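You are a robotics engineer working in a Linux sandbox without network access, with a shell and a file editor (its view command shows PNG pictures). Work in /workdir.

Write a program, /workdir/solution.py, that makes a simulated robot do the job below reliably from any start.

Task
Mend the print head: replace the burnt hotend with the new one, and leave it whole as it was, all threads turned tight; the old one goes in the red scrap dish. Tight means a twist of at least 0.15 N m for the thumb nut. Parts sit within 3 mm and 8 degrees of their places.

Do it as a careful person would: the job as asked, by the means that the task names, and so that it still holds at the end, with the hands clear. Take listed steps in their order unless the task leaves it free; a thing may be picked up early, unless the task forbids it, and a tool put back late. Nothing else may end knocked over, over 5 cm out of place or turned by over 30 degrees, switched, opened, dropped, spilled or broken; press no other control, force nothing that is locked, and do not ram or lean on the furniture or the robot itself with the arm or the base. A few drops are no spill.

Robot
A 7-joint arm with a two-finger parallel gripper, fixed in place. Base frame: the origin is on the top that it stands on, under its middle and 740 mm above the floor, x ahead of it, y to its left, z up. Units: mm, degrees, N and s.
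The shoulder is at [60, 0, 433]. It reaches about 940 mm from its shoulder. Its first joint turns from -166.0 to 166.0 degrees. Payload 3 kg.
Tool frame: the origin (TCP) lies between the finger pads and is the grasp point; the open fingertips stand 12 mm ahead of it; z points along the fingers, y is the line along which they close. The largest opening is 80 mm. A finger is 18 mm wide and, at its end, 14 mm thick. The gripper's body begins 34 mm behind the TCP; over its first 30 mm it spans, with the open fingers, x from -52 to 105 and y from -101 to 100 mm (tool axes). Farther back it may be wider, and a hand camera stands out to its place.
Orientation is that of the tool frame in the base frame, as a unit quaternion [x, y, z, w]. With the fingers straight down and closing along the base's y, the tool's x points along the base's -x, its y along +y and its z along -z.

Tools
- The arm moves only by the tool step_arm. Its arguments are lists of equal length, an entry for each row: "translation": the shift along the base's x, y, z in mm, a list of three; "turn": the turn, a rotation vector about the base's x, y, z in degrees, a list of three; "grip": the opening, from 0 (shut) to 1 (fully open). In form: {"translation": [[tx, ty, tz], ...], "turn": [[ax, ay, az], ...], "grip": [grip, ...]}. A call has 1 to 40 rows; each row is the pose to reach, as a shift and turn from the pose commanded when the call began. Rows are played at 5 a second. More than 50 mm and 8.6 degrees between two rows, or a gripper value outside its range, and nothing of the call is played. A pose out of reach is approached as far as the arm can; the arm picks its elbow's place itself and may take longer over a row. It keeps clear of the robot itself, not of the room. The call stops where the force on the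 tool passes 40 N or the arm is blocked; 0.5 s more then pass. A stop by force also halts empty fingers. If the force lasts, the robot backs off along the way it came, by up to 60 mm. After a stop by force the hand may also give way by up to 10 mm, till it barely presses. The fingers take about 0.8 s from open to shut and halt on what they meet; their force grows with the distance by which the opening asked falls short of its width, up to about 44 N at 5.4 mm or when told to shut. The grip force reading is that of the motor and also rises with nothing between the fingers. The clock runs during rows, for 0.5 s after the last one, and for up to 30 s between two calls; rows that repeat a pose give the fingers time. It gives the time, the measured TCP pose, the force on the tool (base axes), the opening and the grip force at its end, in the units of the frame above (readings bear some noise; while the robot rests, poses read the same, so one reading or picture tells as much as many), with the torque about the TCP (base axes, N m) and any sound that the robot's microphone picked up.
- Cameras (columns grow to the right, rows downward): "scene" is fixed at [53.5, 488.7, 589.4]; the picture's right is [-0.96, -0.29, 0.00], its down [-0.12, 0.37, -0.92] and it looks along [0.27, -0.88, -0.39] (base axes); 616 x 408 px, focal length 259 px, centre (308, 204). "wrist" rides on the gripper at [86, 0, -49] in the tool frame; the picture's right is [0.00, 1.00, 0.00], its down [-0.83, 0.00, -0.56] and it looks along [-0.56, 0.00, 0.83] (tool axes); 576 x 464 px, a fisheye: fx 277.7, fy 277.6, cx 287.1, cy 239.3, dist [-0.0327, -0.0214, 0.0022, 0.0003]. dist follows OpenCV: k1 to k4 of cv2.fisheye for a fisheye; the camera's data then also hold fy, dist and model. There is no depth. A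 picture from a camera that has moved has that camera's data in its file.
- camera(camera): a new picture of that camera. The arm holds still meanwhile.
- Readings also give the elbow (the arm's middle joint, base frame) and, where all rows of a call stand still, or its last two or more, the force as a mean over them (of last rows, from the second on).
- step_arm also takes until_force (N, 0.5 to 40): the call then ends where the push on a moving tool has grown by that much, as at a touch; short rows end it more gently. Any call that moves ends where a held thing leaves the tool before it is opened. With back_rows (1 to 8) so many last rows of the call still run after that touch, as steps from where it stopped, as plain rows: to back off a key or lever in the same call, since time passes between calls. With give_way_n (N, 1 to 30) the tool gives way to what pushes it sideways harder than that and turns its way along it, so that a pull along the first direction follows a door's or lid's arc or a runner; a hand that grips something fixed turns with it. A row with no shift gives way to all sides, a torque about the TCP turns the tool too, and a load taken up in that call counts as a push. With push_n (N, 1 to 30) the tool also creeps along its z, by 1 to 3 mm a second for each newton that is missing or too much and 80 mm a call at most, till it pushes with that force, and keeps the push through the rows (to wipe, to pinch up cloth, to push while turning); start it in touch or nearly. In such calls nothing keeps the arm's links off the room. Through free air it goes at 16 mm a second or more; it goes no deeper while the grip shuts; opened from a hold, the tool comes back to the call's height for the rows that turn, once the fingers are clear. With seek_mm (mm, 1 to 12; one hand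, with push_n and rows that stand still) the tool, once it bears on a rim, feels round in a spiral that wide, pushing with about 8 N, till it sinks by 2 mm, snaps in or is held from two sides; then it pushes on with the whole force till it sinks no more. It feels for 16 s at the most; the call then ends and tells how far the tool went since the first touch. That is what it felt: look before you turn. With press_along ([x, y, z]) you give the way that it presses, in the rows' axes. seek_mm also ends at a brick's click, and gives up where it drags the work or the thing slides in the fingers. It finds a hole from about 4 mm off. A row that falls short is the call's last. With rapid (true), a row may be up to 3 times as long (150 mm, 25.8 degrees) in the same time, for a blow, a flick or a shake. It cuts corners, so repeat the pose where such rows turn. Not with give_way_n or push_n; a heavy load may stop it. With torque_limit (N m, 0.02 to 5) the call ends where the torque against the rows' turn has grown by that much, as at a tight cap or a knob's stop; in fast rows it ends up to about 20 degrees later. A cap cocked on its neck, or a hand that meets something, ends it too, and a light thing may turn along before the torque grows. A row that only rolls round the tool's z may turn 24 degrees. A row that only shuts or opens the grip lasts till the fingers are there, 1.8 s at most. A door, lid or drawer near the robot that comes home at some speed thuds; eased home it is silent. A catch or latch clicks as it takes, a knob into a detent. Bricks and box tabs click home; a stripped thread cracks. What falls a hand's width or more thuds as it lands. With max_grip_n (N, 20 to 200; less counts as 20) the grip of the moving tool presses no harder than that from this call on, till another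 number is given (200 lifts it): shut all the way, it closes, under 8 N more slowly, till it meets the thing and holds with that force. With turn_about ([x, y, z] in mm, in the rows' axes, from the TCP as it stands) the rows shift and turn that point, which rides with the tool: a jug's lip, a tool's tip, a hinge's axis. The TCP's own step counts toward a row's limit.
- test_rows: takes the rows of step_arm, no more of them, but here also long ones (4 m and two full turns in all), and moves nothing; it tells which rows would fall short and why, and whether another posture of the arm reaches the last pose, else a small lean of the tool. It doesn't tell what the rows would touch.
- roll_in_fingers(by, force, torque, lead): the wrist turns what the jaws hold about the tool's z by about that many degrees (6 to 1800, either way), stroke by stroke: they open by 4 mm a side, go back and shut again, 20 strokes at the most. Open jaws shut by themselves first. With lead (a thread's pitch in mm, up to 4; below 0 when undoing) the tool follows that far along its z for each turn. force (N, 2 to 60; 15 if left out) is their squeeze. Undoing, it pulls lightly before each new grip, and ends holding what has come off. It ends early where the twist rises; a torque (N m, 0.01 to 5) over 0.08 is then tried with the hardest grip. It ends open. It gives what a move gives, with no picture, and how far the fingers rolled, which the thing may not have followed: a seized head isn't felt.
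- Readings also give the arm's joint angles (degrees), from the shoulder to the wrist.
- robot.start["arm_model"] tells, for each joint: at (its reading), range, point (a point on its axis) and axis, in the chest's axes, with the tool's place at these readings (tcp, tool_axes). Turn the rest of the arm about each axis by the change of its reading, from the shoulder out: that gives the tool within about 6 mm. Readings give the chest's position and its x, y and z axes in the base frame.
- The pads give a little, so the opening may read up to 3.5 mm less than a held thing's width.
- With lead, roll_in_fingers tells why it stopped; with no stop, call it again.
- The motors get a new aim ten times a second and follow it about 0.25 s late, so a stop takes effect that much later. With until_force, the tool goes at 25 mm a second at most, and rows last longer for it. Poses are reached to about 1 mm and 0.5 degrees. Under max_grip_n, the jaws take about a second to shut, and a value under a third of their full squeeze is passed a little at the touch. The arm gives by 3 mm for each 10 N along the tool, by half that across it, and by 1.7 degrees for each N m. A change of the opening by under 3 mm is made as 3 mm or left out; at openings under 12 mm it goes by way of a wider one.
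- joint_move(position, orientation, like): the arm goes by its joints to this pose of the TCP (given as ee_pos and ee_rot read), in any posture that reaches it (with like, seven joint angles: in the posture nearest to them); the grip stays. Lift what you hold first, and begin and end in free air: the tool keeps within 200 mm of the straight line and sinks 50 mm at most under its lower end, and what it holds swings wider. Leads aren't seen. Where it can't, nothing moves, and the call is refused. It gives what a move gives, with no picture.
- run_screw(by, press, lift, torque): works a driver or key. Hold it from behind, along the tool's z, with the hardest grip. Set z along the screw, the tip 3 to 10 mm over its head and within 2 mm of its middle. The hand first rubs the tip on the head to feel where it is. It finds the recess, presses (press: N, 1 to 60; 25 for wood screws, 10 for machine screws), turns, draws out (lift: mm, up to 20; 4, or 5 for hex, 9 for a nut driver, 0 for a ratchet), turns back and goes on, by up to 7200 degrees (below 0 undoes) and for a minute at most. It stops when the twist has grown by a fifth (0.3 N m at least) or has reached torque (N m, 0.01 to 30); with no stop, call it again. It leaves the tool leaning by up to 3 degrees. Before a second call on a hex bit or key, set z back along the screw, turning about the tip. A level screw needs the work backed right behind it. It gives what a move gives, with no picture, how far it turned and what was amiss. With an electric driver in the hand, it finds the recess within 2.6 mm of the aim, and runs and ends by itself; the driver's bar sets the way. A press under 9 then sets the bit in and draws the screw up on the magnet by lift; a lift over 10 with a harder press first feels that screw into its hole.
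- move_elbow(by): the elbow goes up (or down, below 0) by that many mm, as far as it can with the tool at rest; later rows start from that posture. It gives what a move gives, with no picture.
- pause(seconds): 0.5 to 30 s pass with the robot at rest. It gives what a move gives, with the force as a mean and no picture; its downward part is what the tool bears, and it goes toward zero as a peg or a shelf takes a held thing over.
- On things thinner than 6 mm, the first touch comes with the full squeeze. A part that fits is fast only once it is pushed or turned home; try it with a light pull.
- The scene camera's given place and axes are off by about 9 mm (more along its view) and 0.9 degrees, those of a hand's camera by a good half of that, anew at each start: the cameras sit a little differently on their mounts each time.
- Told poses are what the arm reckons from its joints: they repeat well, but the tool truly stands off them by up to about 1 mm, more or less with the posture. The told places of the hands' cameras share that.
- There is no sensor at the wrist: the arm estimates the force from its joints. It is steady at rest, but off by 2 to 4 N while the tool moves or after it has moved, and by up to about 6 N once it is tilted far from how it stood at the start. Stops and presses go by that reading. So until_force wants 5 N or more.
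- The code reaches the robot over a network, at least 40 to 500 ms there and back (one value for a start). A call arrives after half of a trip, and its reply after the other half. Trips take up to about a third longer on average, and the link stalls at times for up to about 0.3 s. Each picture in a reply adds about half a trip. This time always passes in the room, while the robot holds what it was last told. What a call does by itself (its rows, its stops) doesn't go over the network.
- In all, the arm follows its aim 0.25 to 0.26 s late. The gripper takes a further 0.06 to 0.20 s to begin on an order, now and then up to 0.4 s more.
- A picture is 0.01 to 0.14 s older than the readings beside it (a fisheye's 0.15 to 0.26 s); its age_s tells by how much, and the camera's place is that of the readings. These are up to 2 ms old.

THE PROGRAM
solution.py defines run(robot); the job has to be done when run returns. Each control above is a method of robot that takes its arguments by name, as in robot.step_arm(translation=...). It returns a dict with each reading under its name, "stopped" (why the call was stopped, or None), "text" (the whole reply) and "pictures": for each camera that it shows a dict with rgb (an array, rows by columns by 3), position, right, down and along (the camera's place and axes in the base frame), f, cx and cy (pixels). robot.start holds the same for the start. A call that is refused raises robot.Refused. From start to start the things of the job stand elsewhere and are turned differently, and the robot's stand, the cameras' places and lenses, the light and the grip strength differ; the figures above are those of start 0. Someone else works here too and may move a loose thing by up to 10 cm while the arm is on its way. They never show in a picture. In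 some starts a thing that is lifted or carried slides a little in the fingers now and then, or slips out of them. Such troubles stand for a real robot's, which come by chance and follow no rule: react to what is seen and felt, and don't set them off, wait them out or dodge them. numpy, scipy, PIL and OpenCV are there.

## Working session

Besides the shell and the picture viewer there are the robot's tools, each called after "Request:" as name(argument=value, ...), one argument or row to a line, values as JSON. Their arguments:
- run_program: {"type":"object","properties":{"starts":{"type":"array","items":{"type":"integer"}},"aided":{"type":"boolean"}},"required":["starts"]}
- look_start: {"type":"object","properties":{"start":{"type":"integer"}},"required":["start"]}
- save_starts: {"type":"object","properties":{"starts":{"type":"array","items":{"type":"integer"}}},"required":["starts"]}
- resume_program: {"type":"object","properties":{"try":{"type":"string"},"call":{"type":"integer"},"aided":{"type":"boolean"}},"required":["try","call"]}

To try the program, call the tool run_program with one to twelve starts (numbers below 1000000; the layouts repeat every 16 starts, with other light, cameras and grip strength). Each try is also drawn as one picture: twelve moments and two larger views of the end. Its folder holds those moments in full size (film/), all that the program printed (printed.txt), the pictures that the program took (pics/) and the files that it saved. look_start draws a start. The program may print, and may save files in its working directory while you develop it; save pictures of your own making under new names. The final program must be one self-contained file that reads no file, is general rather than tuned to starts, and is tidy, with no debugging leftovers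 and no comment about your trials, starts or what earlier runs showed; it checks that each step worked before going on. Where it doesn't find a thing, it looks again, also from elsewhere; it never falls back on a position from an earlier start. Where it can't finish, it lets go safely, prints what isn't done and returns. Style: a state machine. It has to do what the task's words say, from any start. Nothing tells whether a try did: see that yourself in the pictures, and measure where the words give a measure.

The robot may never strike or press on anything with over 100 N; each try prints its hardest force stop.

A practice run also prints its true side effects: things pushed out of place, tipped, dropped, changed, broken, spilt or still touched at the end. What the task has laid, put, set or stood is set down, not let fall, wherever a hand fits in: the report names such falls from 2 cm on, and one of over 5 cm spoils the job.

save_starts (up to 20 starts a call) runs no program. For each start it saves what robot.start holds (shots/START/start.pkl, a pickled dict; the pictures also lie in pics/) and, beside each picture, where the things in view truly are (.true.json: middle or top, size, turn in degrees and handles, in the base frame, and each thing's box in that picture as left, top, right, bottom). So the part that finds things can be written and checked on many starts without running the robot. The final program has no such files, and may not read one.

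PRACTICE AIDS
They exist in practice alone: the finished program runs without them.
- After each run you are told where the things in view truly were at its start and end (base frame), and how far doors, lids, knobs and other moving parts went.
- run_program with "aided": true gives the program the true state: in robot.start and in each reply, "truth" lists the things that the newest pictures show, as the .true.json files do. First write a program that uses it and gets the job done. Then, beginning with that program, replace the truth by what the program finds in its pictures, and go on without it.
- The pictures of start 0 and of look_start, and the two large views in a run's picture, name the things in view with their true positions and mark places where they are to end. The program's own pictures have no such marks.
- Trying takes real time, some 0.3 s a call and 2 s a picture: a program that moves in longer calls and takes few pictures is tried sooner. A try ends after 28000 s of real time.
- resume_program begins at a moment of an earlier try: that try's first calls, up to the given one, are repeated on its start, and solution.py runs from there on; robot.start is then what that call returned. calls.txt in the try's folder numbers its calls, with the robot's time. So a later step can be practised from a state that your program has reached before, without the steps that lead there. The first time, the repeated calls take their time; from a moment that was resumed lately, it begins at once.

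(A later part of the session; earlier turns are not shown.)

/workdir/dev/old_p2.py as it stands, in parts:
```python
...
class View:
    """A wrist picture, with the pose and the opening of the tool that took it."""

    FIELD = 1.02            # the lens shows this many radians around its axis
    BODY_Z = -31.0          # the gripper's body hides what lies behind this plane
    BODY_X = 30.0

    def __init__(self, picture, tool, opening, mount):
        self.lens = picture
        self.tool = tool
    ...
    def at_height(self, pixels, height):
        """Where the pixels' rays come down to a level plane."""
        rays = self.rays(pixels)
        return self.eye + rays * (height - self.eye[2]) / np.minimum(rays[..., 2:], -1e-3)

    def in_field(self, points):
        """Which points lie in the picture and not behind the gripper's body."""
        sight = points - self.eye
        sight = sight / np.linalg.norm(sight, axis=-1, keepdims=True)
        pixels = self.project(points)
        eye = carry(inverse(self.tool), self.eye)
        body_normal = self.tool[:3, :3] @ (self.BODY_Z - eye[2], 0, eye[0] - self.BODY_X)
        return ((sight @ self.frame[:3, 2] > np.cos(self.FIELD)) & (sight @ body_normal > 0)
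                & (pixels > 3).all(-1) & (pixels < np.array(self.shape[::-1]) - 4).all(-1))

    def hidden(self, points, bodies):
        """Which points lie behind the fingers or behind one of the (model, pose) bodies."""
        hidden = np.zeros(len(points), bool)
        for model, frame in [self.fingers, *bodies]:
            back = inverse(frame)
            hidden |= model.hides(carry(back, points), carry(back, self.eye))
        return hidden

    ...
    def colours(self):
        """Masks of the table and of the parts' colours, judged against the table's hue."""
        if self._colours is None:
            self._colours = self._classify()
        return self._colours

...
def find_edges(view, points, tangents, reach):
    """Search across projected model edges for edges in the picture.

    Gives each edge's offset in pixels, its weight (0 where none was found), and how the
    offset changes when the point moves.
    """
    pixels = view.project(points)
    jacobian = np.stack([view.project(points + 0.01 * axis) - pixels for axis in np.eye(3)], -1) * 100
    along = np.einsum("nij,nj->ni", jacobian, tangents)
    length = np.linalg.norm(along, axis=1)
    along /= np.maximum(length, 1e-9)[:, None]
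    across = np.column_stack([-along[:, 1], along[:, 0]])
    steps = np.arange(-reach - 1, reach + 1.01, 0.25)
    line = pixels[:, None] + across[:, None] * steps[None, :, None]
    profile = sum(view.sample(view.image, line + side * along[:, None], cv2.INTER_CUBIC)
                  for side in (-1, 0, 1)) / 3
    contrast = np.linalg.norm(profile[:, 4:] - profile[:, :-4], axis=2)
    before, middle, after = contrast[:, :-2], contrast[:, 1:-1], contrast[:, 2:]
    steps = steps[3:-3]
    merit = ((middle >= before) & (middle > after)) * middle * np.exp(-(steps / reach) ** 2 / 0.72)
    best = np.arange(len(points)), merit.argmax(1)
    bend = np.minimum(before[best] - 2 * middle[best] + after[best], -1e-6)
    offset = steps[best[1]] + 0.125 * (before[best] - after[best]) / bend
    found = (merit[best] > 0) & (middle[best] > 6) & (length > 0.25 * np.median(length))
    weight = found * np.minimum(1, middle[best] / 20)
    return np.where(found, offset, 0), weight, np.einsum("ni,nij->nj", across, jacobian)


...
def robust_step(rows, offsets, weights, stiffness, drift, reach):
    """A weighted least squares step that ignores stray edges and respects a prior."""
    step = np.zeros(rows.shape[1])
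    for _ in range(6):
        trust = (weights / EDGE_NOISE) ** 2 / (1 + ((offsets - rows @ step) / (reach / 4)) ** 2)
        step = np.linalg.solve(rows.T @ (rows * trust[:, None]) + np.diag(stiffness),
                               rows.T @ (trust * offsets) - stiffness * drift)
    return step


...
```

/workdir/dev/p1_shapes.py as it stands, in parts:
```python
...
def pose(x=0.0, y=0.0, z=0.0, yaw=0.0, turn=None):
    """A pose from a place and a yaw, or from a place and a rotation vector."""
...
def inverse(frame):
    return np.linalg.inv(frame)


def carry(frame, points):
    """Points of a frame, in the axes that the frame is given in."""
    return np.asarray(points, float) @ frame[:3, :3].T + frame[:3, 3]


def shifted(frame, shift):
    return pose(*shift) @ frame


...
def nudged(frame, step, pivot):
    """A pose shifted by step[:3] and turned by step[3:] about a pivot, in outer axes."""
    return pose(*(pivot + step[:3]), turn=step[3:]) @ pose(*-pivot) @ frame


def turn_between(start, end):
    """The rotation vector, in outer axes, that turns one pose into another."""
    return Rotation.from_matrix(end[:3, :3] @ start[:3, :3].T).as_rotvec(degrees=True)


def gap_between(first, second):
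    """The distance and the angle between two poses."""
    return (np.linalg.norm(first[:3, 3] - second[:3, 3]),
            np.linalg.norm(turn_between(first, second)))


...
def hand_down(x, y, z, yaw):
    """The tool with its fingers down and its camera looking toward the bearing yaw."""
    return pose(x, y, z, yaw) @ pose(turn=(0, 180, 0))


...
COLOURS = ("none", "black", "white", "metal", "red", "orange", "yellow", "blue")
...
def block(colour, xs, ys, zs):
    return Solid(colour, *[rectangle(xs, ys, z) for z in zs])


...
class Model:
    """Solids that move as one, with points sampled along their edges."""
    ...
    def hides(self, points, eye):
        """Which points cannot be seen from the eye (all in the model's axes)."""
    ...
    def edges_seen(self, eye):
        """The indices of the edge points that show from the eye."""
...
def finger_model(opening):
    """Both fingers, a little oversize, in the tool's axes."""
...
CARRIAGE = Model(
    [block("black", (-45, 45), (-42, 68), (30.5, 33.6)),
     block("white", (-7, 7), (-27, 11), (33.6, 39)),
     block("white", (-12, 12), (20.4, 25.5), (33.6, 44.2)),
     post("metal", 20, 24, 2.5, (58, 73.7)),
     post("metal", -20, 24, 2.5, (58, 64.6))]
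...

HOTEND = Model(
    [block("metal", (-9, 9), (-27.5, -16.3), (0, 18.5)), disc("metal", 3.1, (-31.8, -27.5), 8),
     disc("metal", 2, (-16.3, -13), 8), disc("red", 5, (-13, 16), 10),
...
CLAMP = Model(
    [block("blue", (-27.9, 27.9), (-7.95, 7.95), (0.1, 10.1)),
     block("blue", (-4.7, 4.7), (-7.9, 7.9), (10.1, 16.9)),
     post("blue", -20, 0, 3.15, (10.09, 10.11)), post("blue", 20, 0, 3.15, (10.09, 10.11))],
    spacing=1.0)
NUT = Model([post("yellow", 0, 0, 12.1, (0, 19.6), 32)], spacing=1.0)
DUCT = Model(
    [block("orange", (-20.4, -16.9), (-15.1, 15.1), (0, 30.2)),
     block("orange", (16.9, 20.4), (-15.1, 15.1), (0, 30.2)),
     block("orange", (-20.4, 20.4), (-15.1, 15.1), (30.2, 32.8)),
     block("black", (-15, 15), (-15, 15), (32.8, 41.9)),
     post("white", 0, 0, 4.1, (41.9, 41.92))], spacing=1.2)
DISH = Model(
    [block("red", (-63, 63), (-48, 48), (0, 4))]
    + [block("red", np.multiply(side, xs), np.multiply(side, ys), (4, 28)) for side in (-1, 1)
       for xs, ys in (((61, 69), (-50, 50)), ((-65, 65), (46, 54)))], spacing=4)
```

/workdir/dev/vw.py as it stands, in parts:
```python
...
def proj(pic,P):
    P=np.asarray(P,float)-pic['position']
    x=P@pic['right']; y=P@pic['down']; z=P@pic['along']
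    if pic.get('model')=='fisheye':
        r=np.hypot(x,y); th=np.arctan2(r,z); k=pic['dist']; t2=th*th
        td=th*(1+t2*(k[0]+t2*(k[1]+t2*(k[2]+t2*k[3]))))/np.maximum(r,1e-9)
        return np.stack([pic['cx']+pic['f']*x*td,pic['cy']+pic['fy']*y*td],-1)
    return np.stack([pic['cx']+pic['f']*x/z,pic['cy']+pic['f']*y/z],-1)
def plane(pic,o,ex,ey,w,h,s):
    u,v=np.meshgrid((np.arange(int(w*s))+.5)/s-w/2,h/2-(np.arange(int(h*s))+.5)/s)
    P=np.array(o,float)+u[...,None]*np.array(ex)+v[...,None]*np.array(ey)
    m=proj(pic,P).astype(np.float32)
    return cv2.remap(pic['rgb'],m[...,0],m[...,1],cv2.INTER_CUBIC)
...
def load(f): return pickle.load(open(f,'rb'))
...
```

View /workdir/view/a.png

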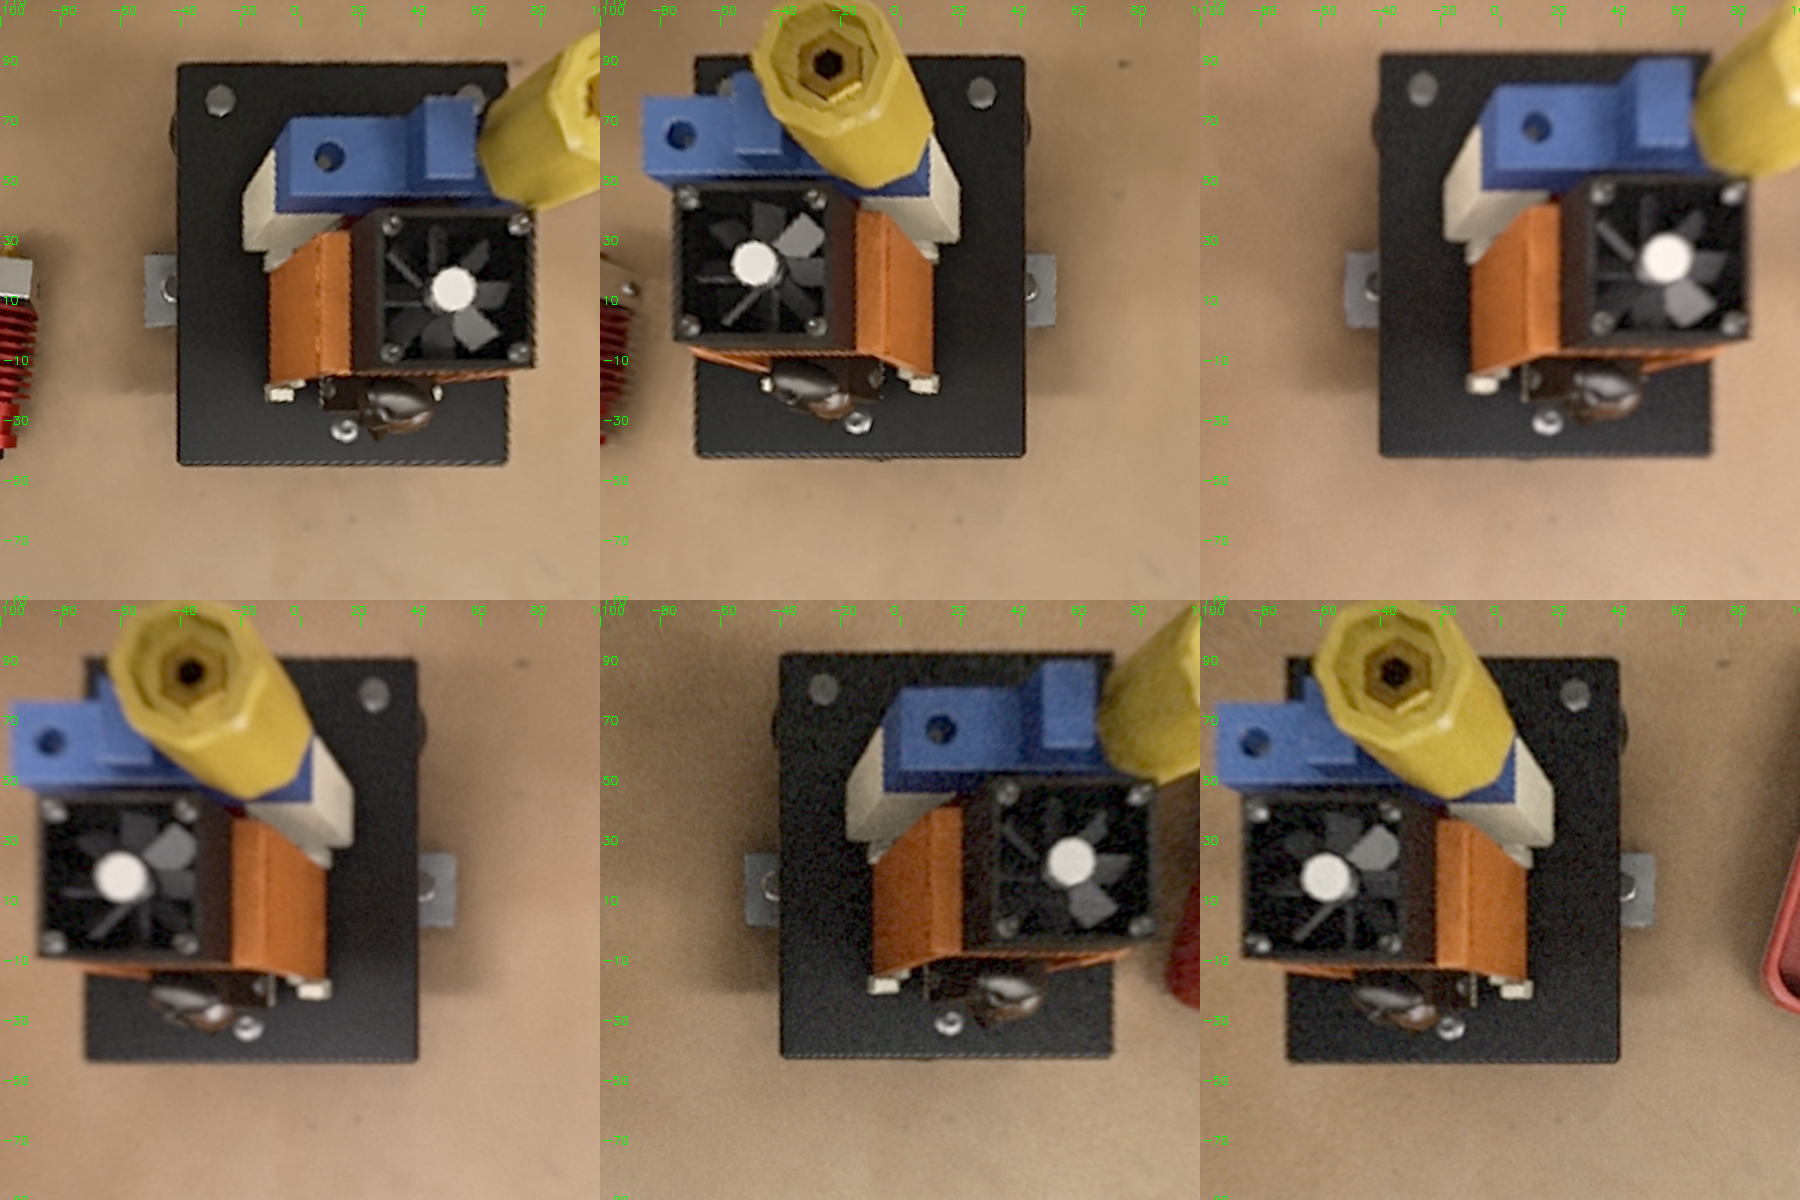

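```bash
cd /workdir/dev; python - <<'E'
s=open('p1_shapes.py').read()
s=s.replace('''HOTEND = Model(
''','''UNDERSIDE = Model([block("none", (-45, 45), (-43, 68), (0, 30.4)),
                   block("none", (-53, 53), (1, 25), (0, 7))], spacing=4)

HOTEND = Model(
''')
s+='''

@dataclass(frozen=True, eq=False)
class Kind:
    """What is known beforehand about a kind of thing; all is given in its own frame."""

    model: Model
    colour: str
    rests: tuple = ((0, 0, 0),)     # the turns from upright in which it lies still
    symmetry: int = 2               # how often it looks the same in a turn about its z
    seat: np.ndarray = None         # its place on the carriage
    grip: np.ndarray = None         # the tool's usual place on it
    pinches: tuple = ()             # (point, direction, width) where jaws fit, the usual first

    def twin_nearest(self, frame, reference):
        """Of the poses that look like the frame, the one most like the reference."""
        twins = [frame @ pose(yaw=360 * i / self.symmetry) for i in range(self.symmetry)]
        return min(twins, key=lambda twin: gap_between(twin, reference)[1])

    def lying(self, x, y, level, yaw, rest=(0, 0, 0)):
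        """Its pose at rest on a level surface, with its middle over a given point."""
        frame = pose(yaw=yaw) @ pose(turn=rest)
        middle, corners = carry(frame, self.model.middle), carry(frame, self.model.corners)
        return shifted(frame, (x - middle[0], y - middle[1], level - corners[:, 2].min()))


X_AXIS, Y_AXIS, Z_AXIS = np.eye(3)

HOTEND_KIND = Kind(
    HOTEND, "red", ((0, 0, 0), (0, 90, 0), (0, -90, 0), (0, 180, 0)), 1,
    pose(0, 0, 39), hand_down(0, 3, 16, 90),
    (((0, 3, 11), X_AXIS, 22), ((0, -7, 11), X_AXIS, 22), ((0, 0, 11), Z_AXIS, 22),
     ((0, 1, 11), Y_AXIS, 66)))
CLAMP_KIND = Kind(
    CLAMP, "blue", ((0, 0, 0), (90, 0, 0), (0, 165, 0), (0, 90, 0)), 2,
    pose(0, 24, 58), hand_down(0, 0, 16.5, 0),
    (((0, 0, 9), Y_AXIS, 16), ((0, 0, 6), X_AXIS, 56), ((0, 0, 8.5), Z_AXIS, 17)))
NUT_KIND = Kind(
    NUT, "yellow", ((0, 0, 0), (90, 0, 0)), 24,
    pose(20, 24, 68), hand_down(0, 0, 18.5, 90),
    (((0, 0, 11), X_AXIS, 24), ((0, 0, 10), Z_AXIS, 20)))
DUCT_KIND = Kind(
    DUCT, "orange", ((0, 0, 0), (90, 0, 0), (0, 90, 0), (180, 0, 0)), 2,
    pose(0, -5, 34), hand_down(0, 0, 26, 90),
    (((0, 0, 23), X_AXIS, 41), ((0, 0, 32), Y_AXIS, 30)))
DISH_KIND = Kind(DISH, "red")
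'''
open('p1_shapes.py','w').write(s)
E
cat > p2_vision.py <<'E'


# ---------------------------------------------------------------- pictures

OTHER = 100                 # added to the colour codes of other bodies in a painted picture


def grown(mask, pixels):
    return cv2.dilate(mask.view(np.uint8), np.ones((2 * pixels + 1,) * 2, np.uint8)).view(bool)


def middle_of(mask):
    moments = cv2.moments(mask.view(np.uint8), True)
    return np.array([moments["m10"], moments["m01"]]) / max(moments["m00"], 1)


def blobs(mask, least_area):
    """The largest patches of a mask, with small gaps closed."""
    labels, _ = ndimage.label(~grown(~grown(mask, 2), 2))
    areas = np.bincount(labels.ravel())[1:]
    return [labels == i + 1 for i in np.argsort(-areas)[:8] if areas[i] >= least_area]


class View:
    """A wrist picture, with the pose and the opening of the tool that took it."""

    FIELD = 1.02                    # the lens shows this many radians around its axis
    PALM_X, PALM_Z = 30.0, -31.0    # the edge of the gripper's body that bounds the view

    def __init__(self, picture, tool, opening, mount):
        self.lens = picture
        self.tool = tool
        self.fingers = (finger_model(round(opening)), tool)
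        self.told = np.eye(4)
        self.told[:3] = np.column_stack(
            [picture[key] for key in ("right", "down", "along", "position")])
        self.frame = self.told @ mount
        rgb = picture["rgb"].astype(np.float32)
        self.brightness = np.percentile(rgb.max(2), 70)
        self.image = cv2.GaussianBlur(rgb, (0, 0), 0.6) * np.float32(150 / max(self.brightness, 10))
        self.shape = rgb.shape[:2]

    @property
    def eye(self):
        return self.frame[:3, 3]

    def _bent(self, angle):
        k, square = self.lens["dist"], angle * angle
        return angle * (1 + square * (k[0] + square * (k[1] + square * (k[2] + square * k[3]))))

    def project(self, points):
        x, y, z = np.moveaxis((np.asarray(points, float) - self.eye) @ self.frame[:3, :3], -1, 0)
        radius = np.maximum(np.hypot(x, y), 1e-9)
        scale = self._bent(np.minimum(np.arctan2(radius, z), 1.5)) / radius
        return np.stack([self.lens["cx"] + self.lens["f"] * x * scale,
                         self.lens["cy"] + self.lens["fy"] * y * scale], -1)

    def slopes(self, points):
        """How the points' pixels move with the points."""
        pixels = self.project(points)
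        return np.stack([self.project(points + 0.01 * axis) - pixels for axis in np.eye(3)], -1) * 100

    def rays(self, pixels):
        pixels = np.asarray(pixels, float)
        x = (pixels[..., 0] - self.lens["cx"]) / self.lens["f"]
        y = (pixels[..., 1] - self.lens["cy"]) / self.lens["fy"]
        radius = np.maximum(np.hypot(x, y), 1e-9)
        angles = np.linspace(0, 1.5, 600)
        angle = np.interp(radius, self._bent(angles), angles)
        local = np.stack([x / radius * np.sin(angle), y / radius * np.sin(angle), np.cos(angle)], -1)
        return local @ self.frame[:3, :3].T

    def at_height(self, pixels, height):
        """Where the pixels' rays come down to a level plane."""
        rays = self.rays(pixels)
        return self.eye + rays * (height - self.eye[2]) / np.minimum(rays[..., 2:], -1e-3)

    def in_field(self, points):
        """Which points lie in the picture and not behind the gripper's body."""
        sight = points - self.eye
        sight = sight / np.linalg.norm(sight, axis=-1, keepdims=True)
        pixels = self.project(points)
        eye = carry(inverse(self.tool), self.eye)
        palm_normal = self.tool[:3, :3] @ (self.PALM_Z - eye[2], 0, eye[0] - self.PALM_X)
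        return ((sight @ self.frame[:3, 2] > np.cos(self.FIELD)) & (sight @ palm_normal > 0)
                & (pixels > 3).all(-1) & (pixels < np.array(self.shape[::-1]) - 4).all(-1))

    def hidden(self, points, bodies):
        """Which points lie behind the fingers or behind one of the (model, pose) bodies."""
        return behind(points, self.eye, [self.fingers, *bodies])

    def paint(self, bodies, others=()):
        """The colour codes that the bodies should show in the picture, the highest on top."""
        layers = []
        for offset, group in ((0, bodies), (OTHER, others)):
            for model, frame in group:
                corners = carry(frame, model.corners)
                outlines = np.split((self.project(corners) * 16).astype(np.int32),
                                    model.first_corners[1:])
                tops = np.maximum.reduceat(corners[:, 2], model.first_corners)
                layers += zip(tops, [solid.code + offset for solid in model.solids], outlines)
        canvas = np.zeros(self.shape, np.uint8)
        for _, code, outline in sorted(layers, key=lambda layer: layer[0]):
            cv2.fillConvexPoly(canvas, cv2.convexHull(outline), code, shift=4)
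        return canvas

    def sample(self, pixels):
        pixels = pixels.astype(np.float32)
        return cv2.remap(self.image, pixels[..., 0], pixels[..., 1], cv2.INTER_CUBIC)

    @functools.cached_property
    def valid(self):
        """The pixels that show the room rather than the hand or the lens's rim."""
        grid = np.dstack(np.meshgrid(np.arange(self.shape[1]), np.arange(self.shape[0])))
        return self.in_field(self.eye + self.rays(grid) * 100) & (self.paint([self.fingers]) == 0)

    @functools.cached_property
    def colours(self):
        """Masks of the table and of the parts' colours, judged against the table's hue."""
        smooth = cv2.GaussianBlur(self.image, (0, 0), 0.8)
        red, green, blue = np.moveaxis(np.log(smooth + 6), -1, 0)
        value = smooth.max(2)
        warm, sandy = red - green, green - blue
        lit = self.valid & (value > 22)
        brown = lit & (warm > 0.05) & (warm < 0.6) & (sandy > 0.05) & (sandy < 0.75) & (value > 60)
        if brown.sum() > 2000:
            warm, sandy = warm - np.median(warm[brown]), sandy - np.median(sandy[brown])
        else:
            lit &= False
        return {
            "table": lit & (np.abs(warm) < 0.17) & (sandy > -0.18) & (sandy < 0.35),
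            "red": lit & (warm > 0.45) & (sandy < 0.12),
            "orange": lit & (warm > 0.22) & (sandy > 0.14) & (warm + sandy > 0.48),
            "yellow": lit & (warm < 0.1) & (sandy > 0.42) & (value > 35),
            "blue": lit & (warm + sandy < -1.15),
            "black": self.valid & (value < 60),
        }


def behind(points, eye, bodies):
    """Which points one of the (model, pose) bodies hides from the eye."""
    hidden = np.zeros(len(points), bool)
    for model, frame in bodies:
        back = inverse(frame)
        hidden |= model.hides(carry(back, points), carry(back, eye))
    return hidden


# ---------------------------------------------------------------- fitting models to edges

EDGE_NOISE = 1.0            # pixels; generous, as neighbouring edge points err together


def find_edges(view, points, tangents, reach):
    """Search across projected model edges for edges in the picture.

    Gives each edge's offset in pixels, its weight (0 where none was found), and how the
    offset changes when the point moves.
    """
    slopes = view.slopes(points)
    along = np.einsum("nij,nj->ni", slopes, tangents)
    length = np.linalg.norm(along, axis=1)
    along /= np.maximum(length, 1e-9)[:, None]
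    across = np.column_stack([-along[:, 1], along[:, 0]])
    steps = np.arange(-reach - 1, reach + 1.01, 0.25)
    line = view.project(points)[:, None] + across[:, None] * steps[None, :, None]
    profile = sum(view.sample(line + side * along[:, None]) for side in (-1, 0, 1)) / 3
    contrast = np.linalg.norm(profile[:, 4:] - profile[:, :-4], axis=2)
    before, middle, after = contrast[:, :-2], contrast[:, 1:-1], contrast[:, 2:]
    steps = steps[3:-3]
    merit = ((middle >= before) & (middle > after)) * middle * np.exp(-(steps / reach) ** 2 / 0.72)
    best = np.arange(len(points)), merit.argmax(1)
    bend = np.minimum(before[best] - 2 * middle[best] + after[best], -1e-6)
    offset = steps[best[1]] + 0.125 * (before[best] - after[best]) / bend
    found = (merit[best] > 0) & (middle[best] > 6) & (length > 0.25 * np.median(length))
    weight = found * np.minimum(1, middle[best] / 20)
    return np.where(found, offset, 0), weight, np.einsum("ni,nij->nj", across, slopes)


def match_edges(view, bodies, others, reach):
    """The bodies' edge points that show in a view, with what find_edges gives for them."""
    points, tangents = [], []
    for i, (model, frame) in enumerate(bodies):
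        index = model.edges_seen(carry(inverse(frame), view.eye))
        own = carry(frame, model.points[index])
        shown = view.in_field(own) & ~view.hidden(own, [*bodies[:i], *bodies[i + 1:], *others])
        points.append(own[shown])
        tangents.append(model.tangents[index][shown] @ frame[:3, :3].T)
    points = np.vstack(points)
    if not len(points):
        return points, np.zeros(0), np.zeros(0), points
    return points, *find_edges(view, points, np.vstack(tangents), reach)


def match_patches(view, bodies, reach):
    """Like match_edges, for the middles of the coloured patches: rough, but from afar."""
    painted = view.paint(bodies)
    points, offsets = [], []
    for colour in ("yellow", "blue", "orange"):
        expected = (painted == COLOURS.index(colour)) & view.valid
        seen = view.colours[colour] & grown(expected, reach)
        if expected.sum() > 30 and seen.sum() > 0.25 * expected.sum():
            points.append(view.at_height(middle_of(expected), 68))
            offsets.append(middle_of(seen) - middle_of(expected))
    points = np.reshape(points, (-1, 3))
    return (np.repeat(points, 2, 0), np.ravel(offsets), np.ones(2 * len(points)),
            view.slopes(points).reshape(-1, 3))


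def robust_step(rows, offsets, weights, stiffness, drift, reach):
    """A weighted least squares step that ignores stray edges and respects a prior."""
    step = np.zeros(rows.shape[1])
    for _ in range(6):
        trust = (weights / EDGE_NOISE) ** 2 / (1 + ((offsets - rows @ step) / (reach / 4)) ** 2)
        step = np.linalg.solve(rows.T @ (rows * trust[:, None]) + np.diag(stiffness),
                               rows.T @ (trust * offsets) - stiffness * drift)
    return step


def support_of(rows, offsets, weights, step):
    """The share of a model's visible edges that the picture confirms after a step."""
    return np.sum((weights > 0) * np.exp(-((offsets - rows @ step) / 0.8) ** 2)) / max(len(rows), 30)


def align(views, model, frame, slack, others, axes=np.eye(3)):
    """Fit a model's pose to the edges in some views; gives the pose and its support.

    The slack tells how far it may shift along the axes and turn about them.
    """
    stiffness, drift = 1 / np.square(slack), np.zeros(6)
    for reach in (4, 3, 2, 1.5, 1.5):
        matches = [match_edges(view, [(model, frame)], others, reach) for view in views]
        points, offsets, weights, slopes = map(np.concatenate, zip(*matches))
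        pivot = carry(frame, model.middle)
        rows = np.hstack([slopes @ axes, np.radians(np.cross(points - pivot, slopes)) @ axes])
        step = robust_step(rows, offsets, weights, stiffness, drift, reach)
        frame = nudged(frame, np.concatenate([axes @ step[:3], axes @ step[3:]]), pivot)
        drift += step
    return frame, support_of(rows, offsets, weights, step)


def whole_head(head):
    """The bodies of the assembled print head."""
    kinds = (HOTEND_KIND, CLAMP_KIND, NUT_KIND, DUCT_KIND)
    return [(CARRIAGE, head)] + [(kind.model, head @ kind.seat) for kind in kinds]


def calibrate(views, head):
    """Fit the whole head's pose and the camera's seat on the hand to several views together.

    Each view may also be a little off in place, as the arm is. Gives the head, the camera's
    true pose in its told one, and the views' edge support.
    """
    count = 12 + 3 * len(views)
    slack = [20, 20, 0.01, 0.01, 0.01, 20] + [5, 5, 5, 0.7, 0.7, 0.7] + [0.15] * (count - 12)
    stiffness, drift, mount = 1 / np.square(slack), np.zeros(count), np.eye(4)
    for reach in (40, 30, 20, 10, 8, 6, 5, 4, 3, 2, 2, 1.5, 1.5):
        blocks = []
        for number, view in enumerate(views):
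            own = slice(12 + 3 * number, 15 + 3 * number)
            view.frame = shifted(view.told @ mount, drift[own])
            points, offsets, weights, slopes = (
                match_patches(view, whole_head(head), reach) if reach > 10
                else match_edges(view, whole_head(head), [], reach))
            rows = np.zeros((len(points), count))
            rows[:, :3], rows[:, own] = slopes, -slopes
            rows[:, 3:6] = np.radians(np.cross(points - head[:3, 3], slopes))
            rows[:, 6:9] = -slopes @ view.frame[:3, :3]
            rows[:, 9:12] = -np.radians(np.cross(points - view.eye, slopes)) @ view.frame[:3, :3]
            blocks.append((rows, offsets, weights))
        step = robust_step(*map(np.concatenate, zip(*blocks)), stiffness, drift, reach)
        head = nudged(head, step[:6], head[:3, 3])
        mount = mount @ pose(*step[6:9], turn=step[9:12])
        drift += step
    for view in views:
        view.frame = view.told @ mount
    return head, mount, [support_of(*part, step) for part in blocks]


# ---------------------------------------------------------------- finding things

def share(mask, region):
    return np.count_nonzero(mask & region) / max(np.count_nonzero(region), 1)


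def spot_head(view):
    """The rough pose of the assembled head, or None. A drawing of it has no table round it."""
    best, best_score = None, 0.4
    for blob in blobs(view.colours["yellow"], 30):
        nut = view.at_height(middle_of(blob), NUT_KIND.seat[2, 3] + NUT.middle[2])
        if np.linalg.norm(nut - view.eye) > 700:
            continue
        for yaw in range(0, 360, 6):
            head = pose(*nut[:2], 0, yaw) @ pose(*-NUT_KIND.seat[:2, 3])
            painted = view.paint(whole_head(head))
            shares = [share(view.colours[colour], painted == COLOURS.index(colour))
                      for colour in ("yellow", "blue", "orange", "black")]
            around = grown(painted > 0, 16) & ~grown(painted > 0, 6) & view.valid
            score = np.prod(shares) ** 0.25 * min(1, share(view.colours["table"], around) / 0.5)
            if score > best_score:
                best, best_score = head, score
    return best


def agreement(views, kind, frame, others):
    """How well the colours in the views agree with a thing in a pose, from 0 to 1."""
    code = COLOURS.index(kind.colour)
    scores = []
    for view in views:
        painted, seen = view.paint([(kind.model, frame)], others), view.colours[kind.colour]
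        body = (painted > 0) & (painted < OTHER) & view.valid
        expected = (painted == code) & view.valid
        missing = expected & ~seen
        stray = seen & grown(body, 25) & ~expected & ~grown(painted == code + OTHER, 4)
        hits = np.count_nonzero(expected & seen)
        faults = (np.count_nonzero(missing) - 0.7 * np.count_nonzero(missing & view.colours["black"])
                  + np.count_nonzero(stray)
                  + 0.5 * np.count_nonzero(body & ~expected & view.colours["table"]))
        scores.append(hits / max(hits + faults, 40))
    return np.mean(scores)


def climb(views, kind, frame, steps, others, axes=np.eye(3)):
    """Move a pose along the axes, and turn it about them, while the colours agree better."""
    score = agreement(views, kind, frame, others)
    moves = [sign * row for row in np.diag(steps) if row.any() for sign in (1, -1)]
    for scale in (1, 1, 0.5, 0.5, 0.25, 0.25):
        for move in moves:
            step = scale * np.concatenate([axes @ move[:3], axes @ move[3:]])
            for _ in range(6):
                moved = nudged(frame, step, carry(frame, kind.model.middle))
                moved_score = agreement(views, kind, moved, others)
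                if moved_score <= score + 1e-3:
                    break
                frame, score = moved, moved_score
    return frame


@dataclass
class Sighting:
    """A pose in which a thing was seen, and how well its edges and colours bear that out."""

    frame: np.ndarray
    support: float
    agreement: float

    @property
    def merit(self):
        return self.support + self.agreement

    @property
    def sure(self):
        return self.agreement > 0.5 and self.merit > 0.85


def best_fit(views, kind, starts, slack, others, axes=np.eye(3)):
    """The best of the edge fits from several first guesses."""
    if kind is HOTEND_KIND:
        starts = [start @ pose(0, 3.7 * fins) for start in starts for fins in (0, -1, 1)]
    fits = [align(views, kind.model, start, slack, others, axes) for start in starts]
    return max((Sighting(frame, support, agreement(views, kind, frame, others))
                for frame, support in fits), key=lambda sighting: sighting.merit)


LEVEL = (5, 5, 0.3, 0.05, 0.05, 10)     # the slack of a thing that lies on a known surface
LOOSE = (4, 4, 4, 8, 8, 8)              # the slack of a thing that may lie any way


def spot(view, kind, others, levels=(0,)):
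    """The best sighting of a thing at rest on a surface at one of the levels, or None."""
    taken = grown(view.paint(others) == COLOURS.index(kind.colour), 4)
    guesses = []
    for blob in blobs(view.colours[kind.colour] & ~taken, 40):
        pixel = middle_of(blob)
        for level, rest in itertools.product(levels, kind.rests):
            height = carry(kind.lying(0, 0, level, 0, rest), kind.model.middle)[2]
            place = view.at_height(pixel, height)
            distance = np.linalg.norm(place - view.eye)
            area = np.count_nonzero(blob) * (distance / view.lens["f"] / kind.model.radius) ** 2
            if distance > 800 or not 0.15 < area < 4:
                continue
            for yaw in range(0, 360 if any(rest) else 360 // kind.symmetry, 15):
                frame = kind.lying(*place[:2], level, yaw, rest)
                own = view.paint([(kind.model, frame)]) == COLOURS.index(kind.colour)
                frame = shifted(frame, place - view.at_height(middle_of(own), height))
                guesses.append((agreement([view], kind, frame, others), frame))
    guesses.sort(key=lambda guess: -guess[0])
    starts = [climb([view], kind, frame, (3, 3, 0, 0, 0, 6), others)
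              for score, frame in guesses[:6] if score > 0.25]
    return best_fit([view], kind, starts, LEVEL, others) if starts else None


class Ground:
    """A map of the table: where it is bare, and where something unknown stands on it."""

    CELL = 5.0
    HALF = 100

    def __init__(self, centre):
        self.corner = centre[:2] - self.HALF * self.CELL
        cells = np.dstack(np.mgrid[:2 * self.HALF, :2 * self.HALF]) * self.CELL + self.corner
        self.points = np.dstack([cells, np.zeros(cells.shape[:2])])
        self.bare = np.zeros(cells.shape[:2], bool)
        self.covered = self.bare.copy()
        self.to_foreign = self.to_rim = np.zeros(cells.shape[:2])

    def add(self, view, bodies):
        shown = view.in_field(self.points)
        shown &= np.linalg.norm(self.points - view.eye, axis=2) < 2.2 * view.eye[2]
        column, row = np.round(view.project(self.points[shown])).astype(int).T
        table = view.colours["table"]
        known = grown(view.paint([], bodies) > 0, 8)
        self.bare[shown] |= (~grown(~table, 1))[row, column]
        self.covered[shown] |= (view.valid & ~table & ~known)[row, column]
        foreign = ndimage.binary_opening(self.covered & ~self.bare, np.ones((6, 6)))
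        self.to_foreign = ndimage.distance_transform_edt(~foreign) * self.CELL
        self.to_rim = ndimage.distance_transform_edt(ndimage.binary_closing(self.bare)) * self.CELL

    def _read(self, field, points):
        cells = (np.atleast_2d(points)[:, :2] - self.corner) / self.CELL
        return ndimage.map_coordinates(field, cells.T, order=1, mode="nearest")

    def room(self, point):
        """How far the bare table reaches round a point."""
        return self._read(self.to_rim, point)[0]

    def gap(self, points):
        """The points' least distance to the unknown things, which are low or lean away."""
        overhang = 0.3 * np.maximum(points[:, 2] - 65, 0)
        inside = ndimage.distance_transform_edt(self.to_foreign == 0) * self.CELL
        return np.min(self._read(self.to_foreign - inside, points) + overhang)
E
cat > tl.py <<'E'
import sys,glob,pickle,re,time
sys.path.insert(0,'/workdir/dev')
exec(''.join(open(f'/workdir/dev/{f}').read() for f in sorted(glob.glob('p[1234]_*.py',root_dir='/workdir/dev'))))
from vw import load,save,grid
np.set_printoptions(precision=2,suppress=True,linewidth=200)
def mk(p,mount=np.eye(4),w=None):
    t=np.eye(4); t[:3,:3]=Rotation.from_quat(p['ee_rot']).as_matrix(); t[:3,3]=p['ee_pos']
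    return View(p,t,w or p.get('width') or 80,mount)
def sdir(s): return f'/workdir/runs/{"009" if s<8 else "010"}_start{s}'
def true(p,n):
    for k in p['truth']:
        if k['name']==n: return k
def rel(f,t):
    d=inverse(f)@t; return np.round(np.r_[d[:3,3],turn_between(np.eye(4),d)],2)
def overlay(v,bodies,c=None,half=90,s=4,extra=()):
    c=v.project(carry(bodies[0][1],bodies[0][0].middle) if c is None else c)
    M=np.array([[s,0,(half-c[0])*s],[0,s,(half-c[1])*s]]); im=cv2.warpAffine(v.lens['rgb'],M,(2*half*s,2*half*s),flags=cv2.INTER_CUBIC)
    im=(255*(im/255.)**.7).astype(np.uint8)
    P=match_edges(v,list(bodies),list(extra),2)[0]
    for a,b in (v.project(P)-c+half)*s: cv2.circle(im,(int(round(a)),int(round(b))),1,(0,255,0),-1)
    return im
E
cat > t1.py <<'E'
from tl import *
res={}
for s in range(16):
    if s==7: continue
    P={n:load(f'{sdir(s)}/v_{n}.pkl') for n in('s0','s1','s2','c0','c1','c2','c3')}
    t=true(P['c1'],'hotend clamp'); H0=pose(*t['centre'][:2],0,t['yaw'])@pose(0,-24,0)
    V={n:mk(P[n]) for n in P}; t0=time.time()
    hs=[spot_head(V[n]) for n in('s0','s1','s2')]; t1=time.time()
    H,M,sup=calibrate([V[n] for n in('s2','c0','c1','c2','c3')],hs[2]); res[s]=(H,M); t2=time.time()
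    print(s,*[None if h is None else rel(H0,h)[[0,1,5]].round() for h in hs],'head',rel(H0,H)[[0,1,5]],'mount',rel(np.eye(4),M),'sup',np.array(sup),round(t1-t0,1),round(t2-t1,1))
    B=whole_head(H)+[(UNDERSIDE,H)]
    for n in('s2','c0'):
        t0=time.time(); d=spot(V[n],DISH_KIND,B); t=true(P[n],'red scrap dish') or true(P[n],'red scrap dish inside'); out=[]
        if d and t: out+=['dish',rel(pose(*t.get('centre',t.get('top'))[:2],0,t['yaw']),d.frame)[[0,1,5]],round(d.support,2),round(d.agreement,2)]
        h=spot(V[n],HOTEND_KIND,B+([(DISH,d.frame)] if d else [])); t=true(P[n],'new hotend')
        if h and t: out+=['hot',rel(pose(*t['centre'][:2],0,t['yaw']),h.frame),round(h.support,2),round(h.agreement,2)]
        print('   ',n,*out,round(time.time()-t0,1))
pickle.dump(res,open('cal.pkl','wb'))
E
python t1.py
```

```text
0 [2. 3. 0.] [-4.  1.  0.] [-3. -1.  0.] head [ 0.13 -0.79  0.04] mount [-3.44 -2.63 -0.44 -0.77 -0.07 -0.82] sup [0.59 0.59 0.61 0.53 0.53] 0.7 2.0
    s2 dish [-2.68  2.71  0.81] 0.46 0.94 hot [ 0.57 -0.07 -0.04  0.   -0.    0.69] 0.45 0.73 2.2
    c0 dish [0.38 2.11 0.54] 0.42 0.97 hot [ 0.15 -0.41 -0.07  0.   -0.    0.06] 0.56 0.81 2.0
1 [ 2. 13.  3.] [6. 5. 3.] [-8.  7. -3.] head [-0.01  0.33  0.32] mount [-9.96 -6.09 10.3  -0.86  0.37 -0.02] sup [0.64 0.66 0.64 0.57 0.54] 0.5 1.8
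    s2 dish [0.44 2.48 0.75] 0.41 0.93 hot [ 0.3  -1.28  0.01 -0.   -0.    0.39] 0.46 0.64 2.2
    c0 dish [0.82 1.66 0.94] 0.42 0.69 hot [ 0.43 -1.34  0.04 -0.   -0.    0.77] 0.43 0.76 2.1
2 [-3. -8.  0.] [-4. -5.  0.] [ 5. -5.  0.] head [0.26 0.94 0.35] mount [ 5.99  1.22 -5.44 -0.86 -0.11 -0.16] sup [0.62 0.63 0.63 0.56 0.39] 0.7 1.8
    s2 dish [1.99 4.02 0.55] 0.56 0.95 hot [ -2.85  -0.54  22.     3.36 179.97   0.  ] 0.28 0.57 2.2
    c0 dish [1.57 3.2  0.47] 0.47 0.96 hot [  8.08  -0.93  10.98  -1.67 -89.99  -1.67] 0.37 0.61 2.3
3 [  3. -15.   3.] [ 5. -9. -3.] [11. -5.  3.] head [-0.93 -0.03  0.03] mount [ 6.1   3.86 -4.28 -0.05  0.98  0.19] sup [0.68 0.68 0.73 0.59 0.54] 0.8 1.7
    s2 dish [-1.6   1.75 -0.31] 0.38 0.92 hot [ 0.38 -0.96  0.    0.   -0.    0.46] 0.57 0.77 2.0
    c0 dish [-2.39  1.19 -0.16] 0.36 0.9 hot [ 0.73 -1.06 -0.11 -0.    0.    0.74] 0.78 0.83 2.0
4 [ 8.  4. -3.] [15. -2. -3.] [ 3.  4. -3.] head [ 0.76 -0.38  0.11] mount [-0.16 -1.9   9.83 -0.32  0.45  0.24] sup [0.69 0.64 0.71 0.53 0.51] 0.7 1.8
    s2 dish [-0.28  1.24  0.28] 0.43 0.95 0.6
    c0 dish [-0.55  2.92  0.52] 0.31 0.94 0.6
5 [6. 1. 3.] [ 4.  3. -3.] [-1.  4. -3.] head [-0.32  0.39 -0.06] mount [-2.67 -0.04 -0.99  0.1   0.49 -0.06] sup [0.7  0.68 0.72 0.56 0.57] 0.6 1.9
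    s2 dish [-2.12  2.69  0.24] 0.44 0.94 hot [-0.07 -2.    0.02  0.    0.   -0.05] 0.58 0.76 2.2
    c0 dish [-2.54  2.98  0.07] 0.4 0.95 hot [-0.03 -1.36  0.   -0.    0.   -0.12] 0.7 0.81 2.2
6 [ 6. -6.  3.] [ 7. -0. -3.] [ 7.  2. -3.] head [0.1  0.49 0.11] mount [ 8.05 -1.89 -5.87 -0.56 -0.22  0.02] sup [0.53 0.54 0.58 0.49 0.52] 0.6 1.8
    s2 dish [-0.45  3.51  0.61] 0.34 0.93 hot [ 0.68 -0.9  -0.03  0.   -0.    0.37] 0.43 0.78 2.1
    c0 dish [0.08 2.43 0.05] 0.35 0.93 hot [ 0.29 -0.44 -0.07 -0.   -0.    0.63] 0.58 0.78 2.2
8 [2. 2. 0.] [ 1. -1.  0.] [-0. -1.  0.] head [-0.27 -0.52  0.1 ] mount [-1.06  0.61  4.51 -0.19 -0.1  -0.41] sup [0.67 0.67 0.69 0.55 0.54] 0.7 1.6
    s2 dish [ 0.53  2.9  -0.15] 0.44 0.95 hot [ 0.52  0.24  0.    0.   -0.   -0.2 ] 0.58 0.77 2.1
    c0 dish [-0.13 -0.73 -0.21] 0.42 0.96 hot [ 0.68 -0.14 -0.09 -0.   -0.    0.08] 0.7 0.77 2.3
9 [3. 3. 0.] [4. 3. 0.] [-0.  4.  0.] head [-0.23  0.16  0.05] mount [-4.64 -3.59 -0.68 -0.4   0.74  0.21] sup [0.59 0.58 0.62 0.53 0.51] 0.6 1.8
    s2 dish [-2.61  2.85  0.34] 0.34 0.91 hot [-10.1   -0.1   10.99  -1.43  89.99   1.44] 0.47 0.59 2.1
    c0 dish [-2.29  0.85 -0.39] 0.39 0.92 hot [-10.65   4.22  10.97  -0.91  90.     0.9 ] 0.39 0.58 2.1
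10 [4. 6. 3.] [ 3.  4. -3.] [-4.  6. -3.] head [ 0.3  -1.4  -0.08] mount [-3.53 -3.28  2.47 -0.05 -0.08  0.1 ] sup [0.65 0.65 0.69 0.53 0.52] 0.8 1.9
    s2 dish [-1.31  1.76 -0.02] 0.39 0.95 hot [-10.57   0.24  10.99  -0.48  90.     0.48] 0.46 0.62 2.0
    c0 dish [-1.43 -0.57 -0.3 ] 0.26 0.95 hot [-0.3   3.95 -0.    0.   -0.   -0.79] 0.48 0.68 2.2
11 [ 2.  5. -3.] [ 2.  3. -3.] [-1.  3. -3.] head [ 1.09 -0.16 -0.1 ] mount [-2.34 -1.73  1.31 -0.3   0.15  0.03] sup [0.68 0.7  0.72 0.59 0.56] 0.6 1.7
    s2 dish [-0.77  1.9   0.43] 0.53 0.95 hot [0.37 1.16 0.02 0.   0.   0.65] 0.57 0.68 2.2
    c0 dish [-0.36  1.31  0.36] 0.37 0.96 hot [ 0.43  1.01 -0.03 -0.    0.    0.86] 0.74 0.78 2.1
12 [ 6. 10. -3.] [10.  6. -3.] [-1. 10. -3.] head [ 0.83 -0.13 -0.03] mount [-0.98 -6.03  6.27 -0.22 -0.18  0.56] sup [0.68 0.68 0.69 0.55 0.51] 0.8 1.8
    s2 dish [0.03 1.59 0.03] 0.41 0.93 hot [-10.78  -1.42  10.99  -0.8   90.     0.8 ] 0.57 0.67 2.4
    c0 dish [ 0.12  1.56 -0.05] 0.44 0.95 hot [-0.27 -1.11 -0.11  0.   -0.    0.68] 0.74 0.78 2.1
13 [ 4. 11.  3.] [ 1.  2. -3.] [-6.  4. -3.] head [-1.71  0.62 -0.04] mount [-4.45  0.65  9.9  -0.04  0.04 -0.15] sup [0.65 0.69 0.69 0.57 0.56] 0.6 2.0
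    s2 dish [-1.49  3.53  1.05] 0.39 0.96 hot [ 1.01 -2.81  0.03 -0.    0.    0.15] 0.5 0.78 2.1
    c0 dish [-0.55  2.71  1.19] 0.33 0.97 hot [ 1.32 -1.61  0.04 -0.   -0.   -0.02] 0.54 0.81 2.0
14 [8. 6. 0.] [11.  6.  0.] [1. 9. 0.] head [ 0.37 -0.67 -0.13] mount [-3.11 -3.59 -0.35  0.48  0.53  0.54] sup [0.67 0.68 0.7  0.52 0.53] 0.6 1.7
    s2 dish [-1.12  1.56  0.05] 0.35 0.93 hot [-1.12  0.69  0.01 -0.    0.   -0.54] 0.53 0.78 2.0
    c0 dish [-1.1   1.38 -0.14] 0.4 0.93 hot [-0.99  0.33  0.03 -0.    0.   -0.29] 0.58 0.8 1.9
15 [ 8.  2. -3.] [ 9. -1. -3.] [ 3.  6. -3.] head [ 0.22 -0.28 -0.13] mount [ 1.41 -2.66  3.36 -0.09  0.24  0.03] sup [0.67 0.69 0.73 0.54 0.51] 0.7 1.8
    s2 dish [-1.67  0.62  0.74] 0.42 0.93 hot [ 0.46 -0.85 -0.   -0.    0.   -0.25] 0.5 0.76 2.1
    c0 dish [-0.84  0.12  0.19] 0.49 0.94 hot [ 1.22 -0.79  0.   -0.    0.    0.02] 0.65 0.79 2.1
```

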